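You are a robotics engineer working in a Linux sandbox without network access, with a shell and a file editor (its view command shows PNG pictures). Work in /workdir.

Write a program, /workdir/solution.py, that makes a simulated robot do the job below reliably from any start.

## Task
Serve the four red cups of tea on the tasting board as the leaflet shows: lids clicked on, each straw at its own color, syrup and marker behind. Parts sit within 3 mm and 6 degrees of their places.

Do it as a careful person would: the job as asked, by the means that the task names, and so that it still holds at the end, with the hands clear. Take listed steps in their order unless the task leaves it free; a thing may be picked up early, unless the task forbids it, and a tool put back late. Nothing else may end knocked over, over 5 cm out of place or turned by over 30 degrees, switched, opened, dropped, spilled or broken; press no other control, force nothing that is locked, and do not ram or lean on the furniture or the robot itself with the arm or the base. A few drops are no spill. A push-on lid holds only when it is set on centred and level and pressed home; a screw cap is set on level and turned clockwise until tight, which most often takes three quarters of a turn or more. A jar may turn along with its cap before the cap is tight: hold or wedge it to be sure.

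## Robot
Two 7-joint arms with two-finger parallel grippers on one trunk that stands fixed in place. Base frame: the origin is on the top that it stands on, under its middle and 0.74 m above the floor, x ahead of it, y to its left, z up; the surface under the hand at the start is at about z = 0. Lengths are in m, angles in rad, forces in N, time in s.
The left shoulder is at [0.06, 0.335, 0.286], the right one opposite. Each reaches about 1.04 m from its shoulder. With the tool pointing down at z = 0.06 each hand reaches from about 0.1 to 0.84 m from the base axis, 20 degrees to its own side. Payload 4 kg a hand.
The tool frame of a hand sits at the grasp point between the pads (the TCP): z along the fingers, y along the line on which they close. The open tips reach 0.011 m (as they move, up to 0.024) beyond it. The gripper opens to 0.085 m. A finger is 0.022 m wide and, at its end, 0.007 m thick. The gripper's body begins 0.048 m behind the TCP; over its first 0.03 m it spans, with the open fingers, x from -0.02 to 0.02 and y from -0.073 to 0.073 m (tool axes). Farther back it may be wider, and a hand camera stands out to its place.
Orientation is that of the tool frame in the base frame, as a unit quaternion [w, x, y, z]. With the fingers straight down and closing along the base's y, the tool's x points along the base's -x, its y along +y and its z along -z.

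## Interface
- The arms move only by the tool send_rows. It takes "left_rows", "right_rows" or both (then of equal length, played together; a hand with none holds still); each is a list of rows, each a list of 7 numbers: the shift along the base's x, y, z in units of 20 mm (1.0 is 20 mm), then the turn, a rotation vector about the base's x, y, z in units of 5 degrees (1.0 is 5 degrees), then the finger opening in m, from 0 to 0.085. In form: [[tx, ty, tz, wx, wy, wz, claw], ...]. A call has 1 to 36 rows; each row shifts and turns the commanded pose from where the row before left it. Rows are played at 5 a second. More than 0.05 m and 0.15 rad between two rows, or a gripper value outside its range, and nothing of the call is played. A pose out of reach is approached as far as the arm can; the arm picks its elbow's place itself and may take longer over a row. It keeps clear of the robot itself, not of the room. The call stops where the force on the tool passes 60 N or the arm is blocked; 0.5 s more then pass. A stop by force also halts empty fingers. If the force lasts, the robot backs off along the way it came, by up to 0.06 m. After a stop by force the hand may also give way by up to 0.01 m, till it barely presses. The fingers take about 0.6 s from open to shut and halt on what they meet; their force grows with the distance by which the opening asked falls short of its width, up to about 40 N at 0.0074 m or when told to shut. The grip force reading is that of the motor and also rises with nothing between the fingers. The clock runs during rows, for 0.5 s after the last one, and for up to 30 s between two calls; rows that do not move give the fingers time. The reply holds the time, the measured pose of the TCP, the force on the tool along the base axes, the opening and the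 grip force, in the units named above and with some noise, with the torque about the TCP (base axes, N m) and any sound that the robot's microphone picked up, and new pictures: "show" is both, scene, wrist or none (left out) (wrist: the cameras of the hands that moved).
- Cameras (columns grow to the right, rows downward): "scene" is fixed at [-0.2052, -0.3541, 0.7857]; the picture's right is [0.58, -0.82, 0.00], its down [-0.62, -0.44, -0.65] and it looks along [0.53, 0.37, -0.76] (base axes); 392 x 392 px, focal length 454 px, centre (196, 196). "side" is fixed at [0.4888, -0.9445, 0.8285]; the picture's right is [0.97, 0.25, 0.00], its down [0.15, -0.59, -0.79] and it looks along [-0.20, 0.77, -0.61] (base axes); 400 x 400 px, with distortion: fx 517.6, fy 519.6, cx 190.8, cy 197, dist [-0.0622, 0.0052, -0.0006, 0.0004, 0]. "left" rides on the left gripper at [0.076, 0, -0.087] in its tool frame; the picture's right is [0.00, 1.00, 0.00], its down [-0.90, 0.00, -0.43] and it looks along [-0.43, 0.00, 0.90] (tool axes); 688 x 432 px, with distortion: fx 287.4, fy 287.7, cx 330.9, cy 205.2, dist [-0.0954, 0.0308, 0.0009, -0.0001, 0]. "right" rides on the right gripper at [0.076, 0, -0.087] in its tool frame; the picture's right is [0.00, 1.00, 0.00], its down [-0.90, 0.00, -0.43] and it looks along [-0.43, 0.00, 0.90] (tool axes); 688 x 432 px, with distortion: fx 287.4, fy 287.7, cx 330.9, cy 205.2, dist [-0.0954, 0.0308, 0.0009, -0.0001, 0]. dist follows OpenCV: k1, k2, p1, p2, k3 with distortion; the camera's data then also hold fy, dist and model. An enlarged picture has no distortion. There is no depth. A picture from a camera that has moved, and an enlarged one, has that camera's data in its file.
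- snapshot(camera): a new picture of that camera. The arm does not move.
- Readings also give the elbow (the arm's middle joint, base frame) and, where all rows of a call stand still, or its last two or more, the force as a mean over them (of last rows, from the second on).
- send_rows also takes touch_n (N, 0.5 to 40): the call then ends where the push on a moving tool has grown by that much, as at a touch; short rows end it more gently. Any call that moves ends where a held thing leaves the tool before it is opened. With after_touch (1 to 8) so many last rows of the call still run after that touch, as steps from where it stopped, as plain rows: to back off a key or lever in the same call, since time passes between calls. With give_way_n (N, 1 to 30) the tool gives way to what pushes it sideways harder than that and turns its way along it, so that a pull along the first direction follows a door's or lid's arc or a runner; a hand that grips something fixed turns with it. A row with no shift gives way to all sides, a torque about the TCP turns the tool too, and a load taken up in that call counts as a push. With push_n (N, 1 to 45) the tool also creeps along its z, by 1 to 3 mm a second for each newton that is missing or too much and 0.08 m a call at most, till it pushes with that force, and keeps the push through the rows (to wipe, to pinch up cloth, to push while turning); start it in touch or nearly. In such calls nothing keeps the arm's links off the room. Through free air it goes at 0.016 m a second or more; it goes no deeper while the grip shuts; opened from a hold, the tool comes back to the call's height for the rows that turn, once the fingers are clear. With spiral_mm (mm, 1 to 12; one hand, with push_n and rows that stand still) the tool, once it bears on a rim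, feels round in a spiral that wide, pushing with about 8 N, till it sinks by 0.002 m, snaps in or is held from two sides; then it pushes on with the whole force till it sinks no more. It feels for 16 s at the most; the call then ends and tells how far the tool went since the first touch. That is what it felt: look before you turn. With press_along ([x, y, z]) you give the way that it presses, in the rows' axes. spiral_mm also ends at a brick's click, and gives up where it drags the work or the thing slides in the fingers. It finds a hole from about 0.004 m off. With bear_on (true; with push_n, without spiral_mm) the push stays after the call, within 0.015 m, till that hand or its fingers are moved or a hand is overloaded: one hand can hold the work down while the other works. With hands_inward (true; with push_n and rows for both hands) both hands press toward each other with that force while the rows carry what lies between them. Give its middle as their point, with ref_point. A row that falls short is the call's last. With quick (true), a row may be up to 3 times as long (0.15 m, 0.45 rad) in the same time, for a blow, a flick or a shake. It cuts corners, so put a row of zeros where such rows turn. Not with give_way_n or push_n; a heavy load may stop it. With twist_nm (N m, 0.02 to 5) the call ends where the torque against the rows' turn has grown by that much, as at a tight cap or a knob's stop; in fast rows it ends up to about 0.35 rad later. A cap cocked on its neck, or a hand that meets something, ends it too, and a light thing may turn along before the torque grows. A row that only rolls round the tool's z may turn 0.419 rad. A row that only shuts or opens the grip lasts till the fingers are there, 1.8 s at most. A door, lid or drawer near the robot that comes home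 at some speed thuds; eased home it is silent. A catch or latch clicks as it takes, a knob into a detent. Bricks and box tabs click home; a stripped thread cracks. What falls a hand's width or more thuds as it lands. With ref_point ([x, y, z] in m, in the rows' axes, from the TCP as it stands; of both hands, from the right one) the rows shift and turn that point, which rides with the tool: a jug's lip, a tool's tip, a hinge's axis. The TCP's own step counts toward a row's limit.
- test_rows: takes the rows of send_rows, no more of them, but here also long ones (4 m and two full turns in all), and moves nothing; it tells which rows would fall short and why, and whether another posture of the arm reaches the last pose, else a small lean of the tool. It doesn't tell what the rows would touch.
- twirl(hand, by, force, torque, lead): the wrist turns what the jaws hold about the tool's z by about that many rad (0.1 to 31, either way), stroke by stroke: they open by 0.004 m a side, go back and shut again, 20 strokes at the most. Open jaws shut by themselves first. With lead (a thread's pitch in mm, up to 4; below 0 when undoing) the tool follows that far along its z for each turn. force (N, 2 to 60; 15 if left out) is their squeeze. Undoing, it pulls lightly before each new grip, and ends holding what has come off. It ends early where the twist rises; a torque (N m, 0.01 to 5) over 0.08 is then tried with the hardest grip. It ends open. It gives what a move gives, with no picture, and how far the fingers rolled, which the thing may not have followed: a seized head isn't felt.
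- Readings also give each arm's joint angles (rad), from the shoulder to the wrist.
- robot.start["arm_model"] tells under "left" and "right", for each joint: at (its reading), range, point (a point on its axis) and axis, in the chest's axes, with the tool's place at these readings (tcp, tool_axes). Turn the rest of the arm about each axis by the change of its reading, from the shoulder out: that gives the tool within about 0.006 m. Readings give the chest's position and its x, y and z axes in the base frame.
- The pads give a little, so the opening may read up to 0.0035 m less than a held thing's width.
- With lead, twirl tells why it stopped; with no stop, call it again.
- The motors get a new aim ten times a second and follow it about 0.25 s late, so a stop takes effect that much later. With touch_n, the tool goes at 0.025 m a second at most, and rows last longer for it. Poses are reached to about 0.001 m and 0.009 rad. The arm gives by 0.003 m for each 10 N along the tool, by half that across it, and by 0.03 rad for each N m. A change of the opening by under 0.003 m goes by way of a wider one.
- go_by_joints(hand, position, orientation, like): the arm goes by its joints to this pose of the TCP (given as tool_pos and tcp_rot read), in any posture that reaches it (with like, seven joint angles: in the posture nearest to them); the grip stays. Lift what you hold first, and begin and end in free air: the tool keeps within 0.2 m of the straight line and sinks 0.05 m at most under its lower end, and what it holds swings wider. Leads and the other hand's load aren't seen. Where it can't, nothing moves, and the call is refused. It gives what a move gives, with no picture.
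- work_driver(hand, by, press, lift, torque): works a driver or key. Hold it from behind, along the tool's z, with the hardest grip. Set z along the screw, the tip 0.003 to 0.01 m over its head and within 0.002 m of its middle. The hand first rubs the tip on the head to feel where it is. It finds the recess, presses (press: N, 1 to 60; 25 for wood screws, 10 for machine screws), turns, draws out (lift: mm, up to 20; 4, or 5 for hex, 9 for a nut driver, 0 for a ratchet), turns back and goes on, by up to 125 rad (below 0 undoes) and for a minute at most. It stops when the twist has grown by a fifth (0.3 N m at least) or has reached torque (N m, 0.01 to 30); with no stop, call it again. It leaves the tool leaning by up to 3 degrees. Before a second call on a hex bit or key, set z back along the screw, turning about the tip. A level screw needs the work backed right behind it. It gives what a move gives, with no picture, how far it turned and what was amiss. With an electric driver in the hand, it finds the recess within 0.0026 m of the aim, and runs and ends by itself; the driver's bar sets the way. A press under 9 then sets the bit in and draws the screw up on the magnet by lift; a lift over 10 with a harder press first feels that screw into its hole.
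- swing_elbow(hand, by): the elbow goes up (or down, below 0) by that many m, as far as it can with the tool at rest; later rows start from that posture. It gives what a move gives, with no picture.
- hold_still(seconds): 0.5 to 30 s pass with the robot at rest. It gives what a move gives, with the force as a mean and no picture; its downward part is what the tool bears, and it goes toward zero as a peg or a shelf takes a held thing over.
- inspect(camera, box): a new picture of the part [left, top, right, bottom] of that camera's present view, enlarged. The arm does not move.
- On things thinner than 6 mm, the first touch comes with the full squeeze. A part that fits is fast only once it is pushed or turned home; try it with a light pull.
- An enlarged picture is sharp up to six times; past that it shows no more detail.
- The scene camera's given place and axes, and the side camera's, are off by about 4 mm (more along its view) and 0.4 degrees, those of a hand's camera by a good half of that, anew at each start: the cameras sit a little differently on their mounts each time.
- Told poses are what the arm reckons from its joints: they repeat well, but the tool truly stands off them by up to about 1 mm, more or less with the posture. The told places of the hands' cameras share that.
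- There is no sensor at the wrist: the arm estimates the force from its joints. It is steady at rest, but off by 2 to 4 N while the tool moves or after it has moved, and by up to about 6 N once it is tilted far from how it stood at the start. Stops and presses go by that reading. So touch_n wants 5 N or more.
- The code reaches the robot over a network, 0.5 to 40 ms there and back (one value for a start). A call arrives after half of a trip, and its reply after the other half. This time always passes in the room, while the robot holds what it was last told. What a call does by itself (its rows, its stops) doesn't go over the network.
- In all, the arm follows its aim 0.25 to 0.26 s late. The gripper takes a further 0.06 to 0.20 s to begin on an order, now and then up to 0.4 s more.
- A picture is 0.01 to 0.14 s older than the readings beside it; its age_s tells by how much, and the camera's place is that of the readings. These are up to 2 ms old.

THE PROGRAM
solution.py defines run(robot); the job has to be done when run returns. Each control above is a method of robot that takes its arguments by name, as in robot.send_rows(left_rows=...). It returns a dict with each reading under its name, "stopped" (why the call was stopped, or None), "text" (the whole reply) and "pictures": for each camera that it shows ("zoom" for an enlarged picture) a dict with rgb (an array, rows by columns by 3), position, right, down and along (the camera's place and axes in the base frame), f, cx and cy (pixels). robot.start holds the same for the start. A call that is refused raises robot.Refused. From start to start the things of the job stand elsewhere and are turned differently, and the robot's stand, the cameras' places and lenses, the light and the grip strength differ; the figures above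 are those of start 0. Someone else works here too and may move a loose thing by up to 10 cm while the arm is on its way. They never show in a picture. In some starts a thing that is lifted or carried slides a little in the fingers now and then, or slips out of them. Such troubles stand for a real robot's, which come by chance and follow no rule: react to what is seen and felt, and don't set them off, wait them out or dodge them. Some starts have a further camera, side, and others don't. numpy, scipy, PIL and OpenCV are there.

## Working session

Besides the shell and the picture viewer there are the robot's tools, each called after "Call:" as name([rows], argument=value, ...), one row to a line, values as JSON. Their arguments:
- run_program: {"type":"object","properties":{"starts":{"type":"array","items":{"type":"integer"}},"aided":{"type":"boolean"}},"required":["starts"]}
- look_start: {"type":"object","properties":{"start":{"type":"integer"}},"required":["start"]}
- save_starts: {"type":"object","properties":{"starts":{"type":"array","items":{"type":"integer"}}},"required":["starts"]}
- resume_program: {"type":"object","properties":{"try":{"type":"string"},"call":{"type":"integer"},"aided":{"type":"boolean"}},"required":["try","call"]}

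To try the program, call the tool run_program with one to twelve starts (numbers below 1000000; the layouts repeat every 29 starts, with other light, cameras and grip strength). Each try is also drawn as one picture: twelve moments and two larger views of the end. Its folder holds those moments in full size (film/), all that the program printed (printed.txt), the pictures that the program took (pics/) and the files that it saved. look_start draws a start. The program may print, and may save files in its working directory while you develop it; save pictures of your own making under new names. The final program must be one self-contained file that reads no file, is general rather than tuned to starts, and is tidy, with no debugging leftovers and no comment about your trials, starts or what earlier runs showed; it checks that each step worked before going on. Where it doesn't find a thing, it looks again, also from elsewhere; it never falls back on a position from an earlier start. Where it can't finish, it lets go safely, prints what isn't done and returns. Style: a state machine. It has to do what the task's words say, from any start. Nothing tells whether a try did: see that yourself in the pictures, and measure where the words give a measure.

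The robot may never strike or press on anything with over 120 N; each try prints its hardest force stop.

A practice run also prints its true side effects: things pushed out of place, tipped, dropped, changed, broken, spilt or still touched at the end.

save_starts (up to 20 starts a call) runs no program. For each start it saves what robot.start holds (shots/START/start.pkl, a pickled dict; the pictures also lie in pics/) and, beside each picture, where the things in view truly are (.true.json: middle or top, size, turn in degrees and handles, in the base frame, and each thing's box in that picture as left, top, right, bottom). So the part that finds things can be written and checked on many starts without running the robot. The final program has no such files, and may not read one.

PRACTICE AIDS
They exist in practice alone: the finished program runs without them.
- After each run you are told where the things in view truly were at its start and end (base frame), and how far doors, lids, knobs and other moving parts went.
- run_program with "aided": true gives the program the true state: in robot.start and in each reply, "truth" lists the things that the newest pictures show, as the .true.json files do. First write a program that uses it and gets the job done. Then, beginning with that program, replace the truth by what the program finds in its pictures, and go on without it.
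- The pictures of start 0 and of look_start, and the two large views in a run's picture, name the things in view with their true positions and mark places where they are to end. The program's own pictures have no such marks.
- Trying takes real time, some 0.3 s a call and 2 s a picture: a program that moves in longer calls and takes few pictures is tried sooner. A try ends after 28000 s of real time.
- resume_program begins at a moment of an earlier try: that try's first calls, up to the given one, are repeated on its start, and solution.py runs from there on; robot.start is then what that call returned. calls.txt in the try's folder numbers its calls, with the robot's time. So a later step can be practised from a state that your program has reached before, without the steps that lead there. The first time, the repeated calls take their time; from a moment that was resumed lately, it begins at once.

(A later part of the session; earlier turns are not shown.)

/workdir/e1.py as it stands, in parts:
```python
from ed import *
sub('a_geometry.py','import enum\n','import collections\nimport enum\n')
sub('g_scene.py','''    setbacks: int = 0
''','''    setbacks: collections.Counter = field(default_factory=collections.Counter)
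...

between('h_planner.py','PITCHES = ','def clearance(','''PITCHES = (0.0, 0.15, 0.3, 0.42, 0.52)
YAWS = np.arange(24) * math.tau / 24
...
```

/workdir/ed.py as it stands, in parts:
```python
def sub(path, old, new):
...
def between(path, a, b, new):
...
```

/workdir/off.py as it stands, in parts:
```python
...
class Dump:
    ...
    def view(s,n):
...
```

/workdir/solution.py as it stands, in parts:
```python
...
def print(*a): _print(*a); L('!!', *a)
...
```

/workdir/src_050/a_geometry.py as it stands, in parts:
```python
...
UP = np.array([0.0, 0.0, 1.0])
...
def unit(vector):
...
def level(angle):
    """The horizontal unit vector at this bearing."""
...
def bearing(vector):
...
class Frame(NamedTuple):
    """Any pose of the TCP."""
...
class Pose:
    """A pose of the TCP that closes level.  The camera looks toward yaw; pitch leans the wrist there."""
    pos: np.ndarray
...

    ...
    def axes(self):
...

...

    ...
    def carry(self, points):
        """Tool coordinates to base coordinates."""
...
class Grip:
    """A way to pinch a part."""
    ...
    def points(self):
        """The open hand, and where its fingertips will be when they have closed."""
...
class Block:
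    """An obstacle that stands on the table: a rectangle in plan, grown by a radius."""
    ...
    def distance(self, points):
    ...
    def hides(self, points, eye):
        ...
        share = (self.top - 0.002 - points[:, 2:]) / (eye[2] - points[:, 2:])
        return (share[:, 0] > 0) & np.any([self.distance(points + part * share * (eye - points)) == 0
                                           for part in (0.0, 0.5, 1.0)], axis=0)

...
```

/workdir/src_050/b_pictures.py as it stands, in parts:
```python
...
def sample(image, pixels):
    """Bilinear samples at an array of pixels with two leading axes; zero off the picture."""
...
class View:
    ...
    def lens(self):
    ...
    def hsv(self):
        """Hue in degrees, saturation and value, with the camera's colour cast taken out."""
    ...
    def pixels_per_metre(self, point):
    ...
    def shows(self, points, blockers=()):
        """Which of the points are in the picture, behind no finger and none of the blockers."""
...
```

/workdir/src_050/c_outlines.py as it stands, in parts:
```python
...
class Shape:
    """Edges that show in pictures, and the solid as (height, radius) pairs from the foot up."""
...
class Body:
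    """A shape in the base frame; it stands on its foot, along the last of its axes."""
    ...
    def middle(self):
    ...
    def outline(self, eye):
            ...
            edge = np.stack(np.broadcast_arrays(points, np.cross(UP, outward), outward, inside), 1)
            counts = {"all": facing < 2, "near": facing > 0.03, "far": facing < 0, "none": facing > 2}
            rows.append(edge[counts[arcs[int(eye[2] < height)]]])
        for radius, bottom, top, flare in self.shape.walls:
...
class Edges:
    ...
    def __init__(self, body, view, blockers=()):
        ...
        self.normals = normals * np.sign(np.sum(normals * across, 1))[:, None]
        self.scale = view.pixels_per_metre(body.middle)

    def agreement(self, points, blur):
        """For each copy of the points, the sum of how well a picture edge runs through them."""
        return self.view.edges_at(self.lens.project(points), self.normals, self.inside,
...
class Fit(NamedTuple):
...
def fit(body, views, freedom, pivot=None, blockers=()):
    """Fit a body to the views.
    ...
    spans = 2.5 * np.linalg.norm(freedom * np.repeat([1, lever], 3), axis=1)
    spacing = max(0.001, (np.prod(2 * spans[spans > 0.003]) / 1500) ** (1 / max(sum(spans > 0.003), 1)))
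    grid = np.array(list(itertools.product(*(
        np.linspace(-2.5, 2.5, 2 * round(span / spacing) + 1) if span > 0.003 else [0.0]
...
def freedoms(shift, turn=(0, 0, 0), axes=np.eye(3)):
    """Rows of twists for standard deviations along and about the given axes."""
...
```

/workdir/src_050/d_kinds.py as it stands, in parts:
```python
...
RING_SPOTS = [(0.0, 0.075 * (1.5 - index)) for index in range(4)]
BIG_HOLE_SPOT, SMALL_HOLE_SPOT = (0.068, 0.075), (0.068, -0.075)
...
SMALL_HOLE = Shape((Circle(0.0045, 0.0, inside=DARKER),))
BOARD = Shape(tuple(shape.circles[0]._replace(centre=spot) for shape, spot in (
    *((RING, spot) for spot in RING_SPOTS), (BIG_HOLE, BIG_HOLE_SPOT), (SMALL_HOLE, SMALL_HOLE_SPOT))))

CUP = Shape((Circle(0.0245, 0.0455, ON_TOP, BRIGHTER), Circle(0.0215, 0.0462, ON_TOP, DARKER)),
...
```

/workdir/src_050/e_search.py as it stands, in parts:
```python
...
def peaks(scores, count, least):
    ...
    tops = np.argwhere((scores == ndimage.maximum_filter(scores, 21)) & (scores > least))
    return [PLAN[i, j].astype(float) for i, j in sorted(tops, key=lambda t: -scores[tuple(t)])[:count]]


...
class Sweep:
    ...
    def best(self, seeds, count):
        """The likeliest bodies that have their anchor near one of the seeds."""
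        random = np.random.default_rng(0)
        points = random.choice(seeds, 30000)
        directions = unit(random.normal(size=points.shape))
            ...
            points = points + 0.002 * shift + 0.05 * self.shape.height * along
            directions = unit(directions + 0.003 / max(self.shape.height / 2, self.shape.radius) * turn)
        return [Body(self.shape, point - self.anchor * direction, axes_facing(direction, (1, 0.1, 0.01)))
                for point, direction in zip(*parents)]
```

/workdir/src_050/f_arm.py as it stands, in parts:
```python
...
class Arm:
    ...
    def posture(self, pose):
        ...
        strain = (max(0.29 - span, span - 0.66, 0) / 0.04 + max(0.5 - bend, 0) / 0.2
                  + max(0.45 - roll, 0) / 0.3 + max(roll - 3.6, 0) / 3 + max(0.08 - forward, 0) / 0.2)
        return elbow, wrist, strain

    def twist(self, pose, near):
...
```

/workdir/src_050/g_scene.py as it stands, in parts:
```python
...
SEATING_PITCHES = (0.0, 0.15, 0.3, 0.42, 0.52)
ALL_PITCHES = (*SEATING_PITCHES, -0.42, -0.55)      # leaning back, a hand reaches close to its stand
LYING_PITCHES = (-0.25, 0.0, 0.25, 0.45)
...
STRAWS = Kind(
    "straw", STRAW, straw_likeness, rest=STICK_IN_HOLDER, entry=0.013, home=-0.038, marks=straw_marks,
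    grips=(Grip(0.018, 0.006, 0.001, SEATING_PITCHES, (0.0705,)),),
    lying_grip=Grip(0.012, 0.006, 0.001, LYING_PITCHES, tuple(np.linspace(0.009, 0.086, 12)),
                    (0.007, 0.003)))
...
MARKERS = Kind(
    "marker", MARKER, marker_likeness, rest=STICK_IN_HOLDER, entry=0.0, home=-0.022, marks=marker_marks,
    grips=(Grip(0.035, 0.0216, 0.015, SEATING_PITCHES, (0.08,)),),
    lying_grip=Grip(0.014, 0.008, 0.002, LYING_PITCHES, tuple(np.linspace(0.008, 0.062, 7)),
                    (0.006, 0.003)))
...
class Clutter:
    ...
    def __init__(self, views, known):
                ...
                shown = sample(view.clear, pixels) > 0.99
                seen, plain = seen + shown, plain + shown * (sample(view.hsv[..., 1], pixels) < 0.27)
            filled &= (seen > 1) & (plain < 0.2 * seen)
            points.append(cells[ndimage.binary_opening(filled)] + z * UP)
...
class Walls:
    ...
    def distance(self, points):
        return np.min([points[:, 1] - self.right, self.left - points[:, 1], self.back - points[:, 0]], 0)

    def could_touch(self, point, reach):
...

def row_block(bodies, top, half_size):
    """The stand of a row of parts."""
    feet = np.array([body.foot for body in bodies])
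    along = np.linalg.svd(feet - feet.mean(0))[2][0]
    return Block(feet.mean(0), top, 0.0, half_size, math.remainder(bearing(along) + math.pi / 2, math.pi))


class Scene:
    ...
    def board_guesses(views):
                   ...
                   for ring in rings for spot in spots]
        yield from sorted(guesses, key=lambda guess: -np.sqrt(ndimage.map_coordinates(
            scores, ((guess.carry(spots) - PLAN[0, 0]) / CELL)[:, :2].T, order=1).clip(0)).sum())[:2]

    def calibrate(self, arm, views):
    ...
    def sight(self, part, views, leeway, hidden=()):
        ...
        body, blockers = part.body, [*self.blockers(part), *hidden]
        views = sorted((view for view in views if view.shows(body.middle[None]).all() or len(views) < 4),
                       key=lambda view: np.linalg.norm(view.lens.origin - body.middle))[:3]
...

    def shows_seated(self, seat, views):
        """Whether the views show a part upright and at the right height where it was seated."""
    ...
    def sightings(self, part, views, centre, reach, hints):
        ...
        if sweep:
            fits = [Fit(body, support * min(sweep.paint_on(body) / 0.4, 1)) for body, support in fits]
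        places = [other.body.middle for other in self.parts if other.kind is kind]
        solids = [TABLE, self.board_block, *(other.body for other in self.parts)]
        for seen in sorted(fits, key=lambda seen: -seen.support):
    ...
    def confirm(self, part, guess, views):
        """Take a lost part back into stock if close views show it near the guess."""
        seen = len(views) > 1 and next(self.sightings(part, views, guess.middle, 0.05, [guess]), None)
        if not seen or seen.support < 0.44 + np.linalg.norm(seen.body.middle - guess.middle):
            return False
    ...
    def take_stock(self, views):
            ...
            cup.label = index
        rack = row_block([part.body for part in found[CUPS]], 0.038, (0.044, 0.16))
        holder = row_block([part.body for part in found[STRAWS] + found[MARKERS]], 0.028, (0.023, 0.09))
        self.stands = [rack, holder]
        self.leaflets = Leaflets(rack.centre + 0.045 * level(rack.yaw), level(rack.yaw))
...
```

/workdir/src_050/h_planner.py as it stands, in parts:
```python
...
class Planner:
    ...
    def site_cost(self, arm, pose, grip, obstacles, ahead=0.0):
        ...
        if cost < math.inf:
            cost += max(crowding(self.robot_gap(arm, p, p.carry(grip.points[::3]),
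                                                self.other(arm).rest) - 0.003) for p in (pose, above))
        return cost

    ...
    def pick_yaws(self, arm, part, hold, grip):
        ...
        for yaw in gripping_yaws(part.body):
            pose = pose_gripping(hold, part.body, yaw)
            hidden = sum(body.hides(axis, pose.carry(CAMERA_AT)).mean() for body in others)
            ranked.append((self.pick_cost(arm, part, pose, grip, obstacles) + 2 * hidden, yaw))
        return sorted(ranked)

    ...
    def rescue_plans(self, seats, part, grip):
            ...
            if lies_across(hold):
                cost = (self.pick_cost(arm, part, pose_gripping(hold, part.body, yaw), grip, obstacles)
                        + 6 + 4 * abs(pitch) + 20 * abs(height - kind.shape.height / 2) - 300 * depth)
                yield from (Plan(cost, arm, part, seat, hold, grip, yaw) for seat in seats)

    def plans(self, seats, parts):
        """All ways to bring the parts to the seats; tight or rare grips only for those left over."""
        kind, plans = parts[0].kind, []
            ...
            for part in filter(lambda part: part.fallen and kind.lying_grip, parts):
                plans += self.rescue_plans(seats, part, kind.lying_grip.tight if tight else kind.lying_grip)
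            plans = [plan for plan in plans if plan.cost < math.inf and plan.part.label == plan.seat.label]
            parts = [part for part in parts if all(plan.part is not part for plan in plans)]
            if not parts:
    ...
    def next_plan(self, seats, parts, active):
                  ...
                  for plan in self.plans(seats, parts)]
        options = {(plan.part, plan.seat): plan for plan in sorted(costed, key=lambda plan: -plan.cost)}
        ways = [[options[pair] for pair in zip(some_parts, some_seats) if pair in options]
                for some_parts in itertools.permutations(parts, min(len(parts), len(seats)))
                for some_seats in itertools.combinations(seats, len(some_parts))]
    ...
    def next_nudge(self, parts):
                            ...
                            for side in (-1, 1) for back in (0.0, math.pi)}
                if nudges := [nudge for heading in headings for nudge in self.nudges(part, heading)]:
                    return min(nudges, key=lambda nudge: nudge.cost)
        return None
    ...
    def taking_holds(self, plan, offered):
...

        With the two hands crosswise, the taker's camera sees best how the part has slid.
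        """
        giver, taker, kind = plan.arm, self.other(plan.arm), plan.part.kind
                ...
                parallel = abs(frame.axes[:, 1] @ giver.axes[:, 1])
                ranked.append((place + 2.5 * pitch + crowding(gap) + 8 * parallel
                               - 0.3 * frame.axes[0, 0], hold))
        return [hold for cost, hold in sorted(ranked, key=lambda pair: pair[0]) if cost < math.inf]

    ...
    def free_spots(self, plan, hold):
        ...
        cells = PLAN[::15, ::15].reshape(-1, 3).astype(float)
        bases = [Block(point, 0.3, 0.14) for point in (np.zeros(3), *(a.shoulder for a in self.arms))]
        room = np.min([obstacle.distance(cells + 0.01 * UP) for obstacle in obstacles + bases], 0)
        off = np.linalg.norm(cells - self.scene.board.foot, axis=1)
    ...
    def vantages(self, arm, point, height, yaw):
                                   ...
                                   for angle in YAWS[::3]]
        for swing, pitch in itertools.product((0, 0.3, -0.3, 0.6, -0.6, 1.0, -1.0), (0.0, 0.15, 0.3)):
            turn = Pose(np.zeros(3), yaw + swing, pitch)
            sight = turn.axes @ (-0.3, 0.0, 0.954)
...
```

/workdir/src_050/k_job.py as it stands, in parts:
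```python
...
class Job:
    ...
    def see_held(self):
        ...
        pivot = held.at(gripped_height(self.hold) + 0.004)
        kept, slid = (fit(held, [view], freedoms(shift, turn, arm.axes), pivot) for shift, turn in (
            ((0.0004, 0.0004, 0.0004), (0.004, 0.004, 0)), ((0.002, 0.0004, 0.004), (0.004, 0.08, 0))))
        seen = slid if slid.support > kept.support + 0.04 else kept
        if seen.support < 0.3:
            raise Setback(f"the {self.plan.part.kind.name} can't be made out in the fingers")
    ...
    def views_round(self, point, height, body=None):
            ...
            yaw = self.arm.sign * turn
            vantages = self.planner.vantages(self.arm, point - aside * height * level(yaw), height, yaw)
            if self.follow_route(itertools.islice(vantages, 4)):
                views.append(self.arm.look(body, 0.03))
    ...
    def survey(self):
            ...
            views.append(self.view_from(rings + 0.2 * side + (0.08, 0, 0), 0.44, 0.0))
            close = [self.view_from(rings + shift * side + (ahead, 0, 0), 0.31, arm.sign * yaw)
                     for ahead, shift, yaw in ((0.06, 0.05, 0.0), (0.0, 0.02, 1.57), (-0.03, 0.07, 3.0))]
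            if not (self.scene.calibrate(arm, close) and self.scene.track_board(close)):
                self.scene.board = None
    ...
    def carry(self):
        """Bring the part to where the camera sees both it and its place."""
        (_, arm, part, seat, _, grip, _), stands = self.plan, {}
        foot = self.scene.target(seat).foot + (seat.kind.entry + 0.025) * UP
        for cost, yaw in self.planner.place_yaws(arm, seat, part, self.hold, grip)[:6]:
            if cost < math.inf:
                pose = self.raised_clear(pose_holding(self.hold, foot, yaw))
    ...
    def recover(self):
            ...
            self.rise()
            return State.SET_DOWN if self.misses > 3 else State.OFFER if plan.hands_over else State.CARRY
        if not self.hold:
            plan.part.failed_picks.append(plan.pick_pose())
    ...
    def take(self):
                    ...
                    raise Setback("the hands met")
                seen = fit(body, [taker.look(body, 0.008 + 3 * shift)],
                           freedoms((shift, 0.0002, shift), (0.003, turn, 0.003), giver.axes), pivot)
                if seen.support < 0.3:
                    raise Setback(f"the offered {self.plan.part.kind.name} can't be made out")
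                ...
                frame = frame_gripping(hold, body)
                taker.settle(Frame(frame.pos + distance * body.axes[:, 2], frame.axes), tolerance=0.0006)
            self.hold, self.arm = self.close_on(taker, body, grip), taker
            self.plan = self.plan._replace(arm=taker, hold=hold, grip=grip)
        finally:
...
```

```bash
cd /workdir && cat > e2.py <<'EOF'
from ed import *
A,B,C,D,E,F,G,H,K=('a_geometry.py','b_pictures.py','c_outlines.py','d_kinds.py','e_search.py','f_arm.py','g_scene.py','h_planner.py','k_job.py')
sub(A,'''    """A pose of the TCP that closes level.  The camera looks toward yaw; pitch leans the wrist there."""''',
 '''    """A TCP pose that closes level.  The camera looks toward yaw; pitch leans the wrist there."""''')
sub(A,'''        return (share[:, 0] > 0) & np.any([self.distance(points + part * share * (eye - points)) == 0
                                           for part in (0.0, 0.5, 1.0)], axis=0)''',
'''        within = [self.distance(points + part * share * (eye - points)) == 0
                  for part in (0.0, 0.5, 1.0)]
        return (share[:, 0] > 0) & np.any(within, axis=0)''')
sub(C,'''            counts = {"all": facing < 2, "near": facing > 0.03, "far": facing < 0, "none": facing > 2}
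''','''            counts = {"all": slice(None), "near": facing > 0.03, "far": facing < 0, "none": slice(0)}
'''.replace('''counts = {"all": slice(None), "near": facing > 0.03, "far": facing < 0, "none": slice(0)}''','''counts = {"all": slice(None), "none": slice(0),
                      "near": facing > 0.03, "far": facing < 0}'''))
sub(C,'''    spacing = max(0.001, (np.prod(2 * spans[spans > 0.003]) / 1500) ** (1 / max(sum(spans > 0.003), 1)))
''','''    searched = spans[spans > 0.003]
    spacing = max(0.001, (np.prod(2 * searched) / 1500) ** (1 / max(len(searched), 1)))
''')
sub(C,'''        self.scale = view.pixels_per_metre(body.middle)

''','''        self.scale = view.pixels_per_metre(body.middle)
        self.targets = self.weights = None

''')
sub(D,'''BOARD = Shape(tuple(shape.circles[0]._replace(centre=spot) for shape, spot in (
    *((RING, spot) for spot in RING_SPOTS), (BIG_HOLE, BIG_HOLE_SPOT), (SMALL_HOLE, SMALL_HOLE_SPOT))))
''','''BOARD = Shape((*(RING.circles[0]._replace(centre=spot) for spot in RING_SPOTS),
               BIG_HOLE.circles[0]._replace(centre=BIG_HOLE_SPOT),
               SMALL_HOLE.circles[0]._replace(centre=SMALL_HOLE_SPOT)))
''')
sub(E,'''    return [PLAN[i, j].astype(float) for i, j in sorted(tops, key=lambda t: -scores[tuple(t)])[:count]]
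''','''    tops = sorted(tops, key=lambda top: -scores[tuple(top)])
    return [PLAN[i, j].astype(float) for i, j in tops[:count]]
''')
sub(E,'''        random = np.random.default_rng(0)
''','''        random, lever = np.random.default_rng(0), max(self.shape.height / 2, self.shape.radius)
''')
sub(E,'''            directions = unit(directions + 0.003 / max(self.shape.height / 2, self.shape.radius) * turn)
        return [Body(self.shape, point - self.anchor * direction, axes_facing(direction, (1, 0.1, 0.01)))
                for point, direction in zip(*parents)]
''','''            directions = unit(directions + 0.003 / lever * turn)
        return [Body(self.shape, point - self.anchor * axis, axes_facing(axis, (1, 0.1, 0.01)))
                for point, axis in zip(*parents)]

''')
sub(F,'''                  + max(0.45 - roll, 0) / 0.3 + max(roll - 3.6, 0) / 3 + max(0.08 - forward, 0) / 0.2)
''','''                  + max(0.45 - roll, 0) / 0.3 + max(roll - 3.6, 0) / 3
                  + max(0.08 - forward, 0) / 0.2)
''')
sub(G,'''ALL_PITCHES = (*SEATING_PITCHES, -0.42, -0.55)      # leaning back, a hand reaches close to its stand''',
'''ALL_PITCHES = (*SEATING_PITCHES, -0.42, -0.55)      # leaning back, a hand gets close to its stand''')
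sub(G,'''    "straw", STRAW, straw_likeness, rest=STICK_IN_HOLDER, entry=0.013, home=-0.038, marks=straw_marks,
    grips=(Grip(0.018, 0.006, 0.001, SEATING_PITCHES, (0.0705,)),),
''','''    "straw", STRAW, straw_likeness, rest=STICK_IN_HOLDER, entry=0.013, home=-0.038,
    marks=straw_marks, grips=(Grip(0.018, 0.006, 0.001, SEATING_PITCHES, (0.0705,)),),
''')
sub(G,'''    "marker", MARKER, marker_likeness, rest=STICK_IN_HOLDER, entry=0.0, home=-0.022, marks=marker_marks,
    grips=(Grip(0.035, 0.0216, 0.015, SEATING_PITCHES, (0.08,)),),
''','''    "marker", MARKER, marker_likeness, rest=STICK_IN_HOLDER, entry=0.0, home=-0.022,
    marks=marker_marks, grips=(Grip(0.035, 0.0216, 0.015, SEATING_PITCHES, (0.08,)),),
''')
sub(G,'''                seen, plain = seen + shown, plain + shown * (sample(view.hsv[..., 1], pixels) < 0.27)
''','''                seen = seen + shown
                plain = plain + shown * (sample(view.hsv[..., 1], pixels) < 0.27)
''')
sub(G,'''        return np.min([points[:, 1] - self.right, self.left - points[:, 1], self.back - points[:, 0]], 0)
''','''        x, y, _ = points.T
        return np.min([y - self.right, self.left - y, self.back - x], 0)
''')
sub(G,'''    return Block(feet.mean(0), top, 0.0, half_size, math.remainder(bearing(along) + math.pi / 2, math.pi))
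''','''    across = math.remainder(bearing(along) + math.pi / 2, math.pi)
    return Block(feet.mean(0), top, 0.0, half_size, across)
''')
sub(G,'''        yield from sorted(guesses, key=lambda guess: -np.sqrt(ndimage.map_coordinates(
            scores, ((guess.carry(spots) - PLAN[0, 0]) / CELL)[:, :2].T, order=1).clip(0)).sum())[:2]
''','''
        def merit(guess):
            cells = (guess.carry(spots) - PLAN[0, 0])[:, :2] / CELL
            return np.sqrt(ndimage.map_coordinates(scores, cells.T, order=1).clip(0)).sum()

        yield from sorted(guesses, key=merit, reverse=True)[:2]
''')
between(G,'''        views = sorted((view for view in views if view.shows(body.middle[None]).all() or len(views) < 4),''','''    def shows_seated''',
'''        if len(views) > 3:
            views = [view for view in views if view.shows(body.middle[None]).all()]
        views = sorted(views, key=lambda view: np.linalg.norm(view.lens.origin - body.middle))[:3]
        tilt = 0.02 if body.lean > 0.04 else 0.0
        freedom = np.r_[freedoms((leeway, leeway, 0.0007)),
                        freedoms((0, 0, 0), (tilt, tilt, 0), body.axes)]
        return fit(body, views, freedom, body.middle, blockers)

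''')
sub(G,'''            fits = [Fit(body, support * min(sweep.paint_on(body) / 0.4, 1)) for body, support in fits]
''','''            fits = [Fit(body, support * min(sweep.paint_on(body) / 0.4, 1))
                    for body, support in fits]
''')
sub(G,'''        seen = len(views) > 1 and next(self.sightings(part, views, guess.middle, 0.05, [guess]), None)
        if not seen or''','''        if len(views) < 2:
            return False
        seen = next(self.sightings(part, views, guess.middle, 0.05, [guess]), None)
        if not seen or''')
sub(G,'''        rack = row_block([part.body for part in found[CUPS]], 0.038, (0.044, 0.16))
        holder = row_block([part.body for part in found[STRAWS] + found[MARKERS]], 0.028, (0.023, 0.09))
''','''        rack = row_block(found[CUPS], 0.038, (0.044, 0.16))
        holder = row_block(found[STRAWS] + found[MARKERS], 0.028, (0.023, 0.09))
''')
sub(G,'''def row_block(bodies, top, half_size):
    """The stand of a row of parts."""
    feet = np.array([body.foot for body in bodies])
''','''def row_block(parts, top, half_size):
    """The stand of a row of parts."""
    feet = np.array([part.body.foot for part in parts])
''')
sub(H,'''            cost += max(crowding(self.robot_gap(arm, p, p.carry(grip.points[::3]),
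                                                self.other(arm).rest) - 0.003) for p in (pose, above))
''','''            gap = min(self.robot_gap(arm, p, p.carry(grip.points[::3]), self.other(arm).rest)
                      for p in (pose, above))
            cost += crowding(gap - 0.003)
''')
sub(H,'''                cost = (self.pick_cost(arm, part, pose_gripping(hold, part.body, yaw), grip, obstacles)
                        + 6 + 4 * abs(pitch) + 20 * abs(height - kind.shape.height / 2) - 300 * depth)
''','''                pose = pose_gripping(hold, part.body, yaw)
                cost = (self.pick_cost(arm, part, pose, grip, obstacles) + 6 + 4 * abs(pitch)
                        + 20 * abs(height - kind.shape.height / 2) - 300 * depth)
''')
sub(H,'''        """All ways to bring the parts to the seats; tight or rare grips only for those left over."""''',
'''        """All ways to bring the parts to the seats; tight or rare grips only where others fail."""''')
sub(H,'''                plans += self.rescue_plans(seats, part, kind.lying_grip.tight if tight else kind.lying_grip)
            plans = [plan for plan in plans if plan.cost < math.inf and plan.part.label == plan.seat.label]
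''','''                lying = kind.lying_grip
                plans += self.rescue_plans(seats, part, lying.tight if tight else lying)
            plans = [plan for plan in plans
                     if plan.cost < math.inf and plan.part.label == plan.seat.label]
''')
sub(H,'''        options = {(plan.part, plan.seat): plan for plan in sorted(costed, key=lambda plan: -plan.cost)}
''','''        options = {(plan.part, plan.seat): plan
                   for plan in sorted(costed, key=lambda plan: -plan.cost)}
''')
sub(H,'''                if nudges := [nudge for heading in headings for nudge in self.nudges(part, heading)]:
''','''                nudges = [nudge for heading in headings for nudge in self.nudges(part, heading)]
                if nudges:
''')
sub(H,'''        bases = [Block(point, 0.3, 0.14) for point in (np.zeros(3), *(a.shoulder for a in self.arms))]
''','''        bases = [Block(point, 0.3, 0.14) for point in (0 * UP, *(a.shoulder for a in self.arms))]
''')
sub(H,'''        for swing, pitch in itertools.product((0, 0.3, -0.3, 0.6, -0.6, 1.0, -1.0), (0.0, 0.15, 0.3)):
''','''        swings, pitches = (0.0, 0.3, -0.3, 0.6, -0.6, 1.0, -1.0), (0.0, 0.15, 0.3)
        for swing, pitch in itertools.product(swings, pitches):
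''')
sub(H,'''        With the two hands crosswise, the taker's camera sees best how the part has slid.
''','''        With the two hands crosswise, the taker's camera sees best how the part has slid; at a
        steep pitch the part's own top would hide its foot.
''')
sub(H,'''                ranked.append((place + 2.5 * pitch + crowding(gap) + 8 * parallel
                               - 0.3 * frame.axes[0, 0], hold))
''','''                ranked.append((place + 2.5 * pitch + 5 * (pitch > 0.3) + crowding(gap)
                               + 8 * parallel - 0.3 * frame.axes[0, 0], hold))
''')
sub(K,'''        kept, slid = (fit(held, [view], freedoms(shift, turn, arm.axes), pivot) for shift, turn in (
            ((0.0004, 0.0004, 0.0004), (0.004, 0.004, 0)), ((0.002, 0.0004, 0.004), (0.004, 0.08, 0))))
''','''        kept, slid = (fit(held, [view], freedoms(shift, turn, arm.axes), pivot)
                      for shift, turn in (((0.0004, 0.0004, 0.0004), (0.004, 0.004, 0)),
                                          ((0.002, 0.0004, 0.004), (0.004, 0.08, 0))))
''')
sub(K,'''            vantages = self.planner.vantages(self.arm, point - aside * height * level(yaw), height, yaw)
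''','''            spot = point - aside * height * level(yaw)
            vantages = self.planner.vantages(self.arm, spot, height, yaw)
''')
sub(K,'''            close = [self.view_from(rings + shift * side + (ahead, 0, 0), 0.31, arm.sign * yaw)
                     for ahead, shift, yaw in ((0.06, 0.05, 0.0), (0.0, 0.02, 1.57), (-0.03, 0.07, 3.0))]
''','''            spots = (0.06, 0.05, 0.0), (0.0, 0.02, 1.57), (-0.03, 0.07, 3.0)
            close = [self.view_from(rings + aside * side + (ahead, 0, 0), 0.31, arm.sign * yaw)
                     for ahead, aside, yaw in spots]
''')
sub(K,'''        (_, arm, part, seat, _, grip, _), stands = self.plan, {}
        foot = self.scene.target(seat).foot + (seat.kind.entry + 0.025) * UP
        for cost, yaw in self.planner.place_yaws(arm, seat, part, self.hold, grip)[:6]:
''','''        plan, seat, stands = self.plan, self.plan.seat, {}
        foot = self.scene.target(seat).foot + (seat.kind.entry + 0.025) * UP
        for cost, yaw in self.planner.place_yaws(plan.arm, seat, plan.part, self.hold, plan.grip)[:6]:
'''.replace('''        for cost, yaw in self.planner.place_yaws(plan.arm, seat, plan.part, self.hold, plan.grip)[:6]:
''','''        yaws = self.planner.place_yaws(plan.arm, seat, plan.part, self.hold, plan.grip)
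        for cost, yaw in yaws[:6]:
'''))
sub(K,'''            return State.SET_DOWN if self.misses > 3 else State.OFFER if plan.hands_over else State.CARRY
''','''            if self.misses > 3:
                return State.SET_DOWN
            return State.OFFER if plan.hands_over else State.CARRY
''')
sub(K,'''                seen = fit(body, [taker.look(body, 0.008 + 3 * shift)],
                           freedoms((shift, 0.0002, shift), (0.003, turn, 0.003), giver.axes), pivot)
''','''                freedom = freedoms((shift, 0.0002, shift), (0.003, turn, 0.003), giver.axes)
                seen = fit(body, [taker.look(body, 0.008 + 3 * shift)], freedom, pivot)
''')
sub(K,'''                taker.settle(Frame(frame.pos + distance * body.axes[:, 2], frame.axes), tolerance=0.0006)
''','''                taker.settle(Frame(frame.pos + distance * body.axes[:, 2], frame.axes),
                             tolerance=0.0006)
''')
EOF
python3 e2.py && ./build.sh && awk 'length > 100 {print FILENAME":"FNR": "length}' src/[a-k]_*.py; python3 - <<'EOF'
import ast,collections,re
s=open('/workdir/solution.py').read(); t=ast.parse(s)
defs=collections.Counter(); 
for n in ast.walk(t):
    if isinstance(n,(ast.FunctionDef,ast.ClassDef)): defs[n.name]+=1
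for n in t.body:
    if isinstance(n,ast.Assign):
        for x in ast.walk(n):
            if isinstance(x,ast.Name) and isinstance(x.ctx,ast.Store): defs[x.id]+=1
    if isinstance(n,(ast.Import,ast.ImportFrom)):
        for a in n.names: defs[a.asname or a.name]+=1
uses=collections.Counter()
for n in ast.walk(t):
    if isinstance(n,ast.Name) and isinstance(n.ctx,ast.Load): uses[n.id]+=1
    if isinstance(n,ast.Attribute) and isinstance(n.ctx,ast.Load): uses[n.attr]+=1
print('unused',[d for d in defs if not uses[d]])
attrs={n.attr for n in ast.walk(t) if isinstance(n,ast.Attribute) and isinstance(n.ctx,ast.Store)}
print('unused attrs',[a for a in attrs if not uses[a]])
# unused locals / args
for f in ast.walk(t):
    if isinstance(f,ast.FunctionDef):
        st={x.id for x in ast.walk(f) if isinstance(x,ast.Name) and isinstance(x.ctx,ast.Store)}|{a.arg for a in f.args.args}
        ld={x.id for x in ast.walk(f) if isinstance(x,ast.Name) and isinstance(x.ctx,ast.Load)}
        u=st-ld-{'_','self','cls'}
        if u: print(f.name,u)
print(len(s.splitlines()),'lines')
EOF
grep -n "row_block" *.py | grep -v "^solution\|^sol.py\|^e2"
```

```text
unused ['__init__', 'survey', 'choose', 'approach', 'grasp', 'aim', 'insert', 'press', 'release', 'review', 'finish', 'recover', 'search', 'offer', 'take']
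unused attrs []
2444 lines
```

```bash
cd /workdir && ./build.sh src/z_debug.py && python3 -c "import ast;ast.parse(open('solution.py').read())"
```

```text
(no output)
```

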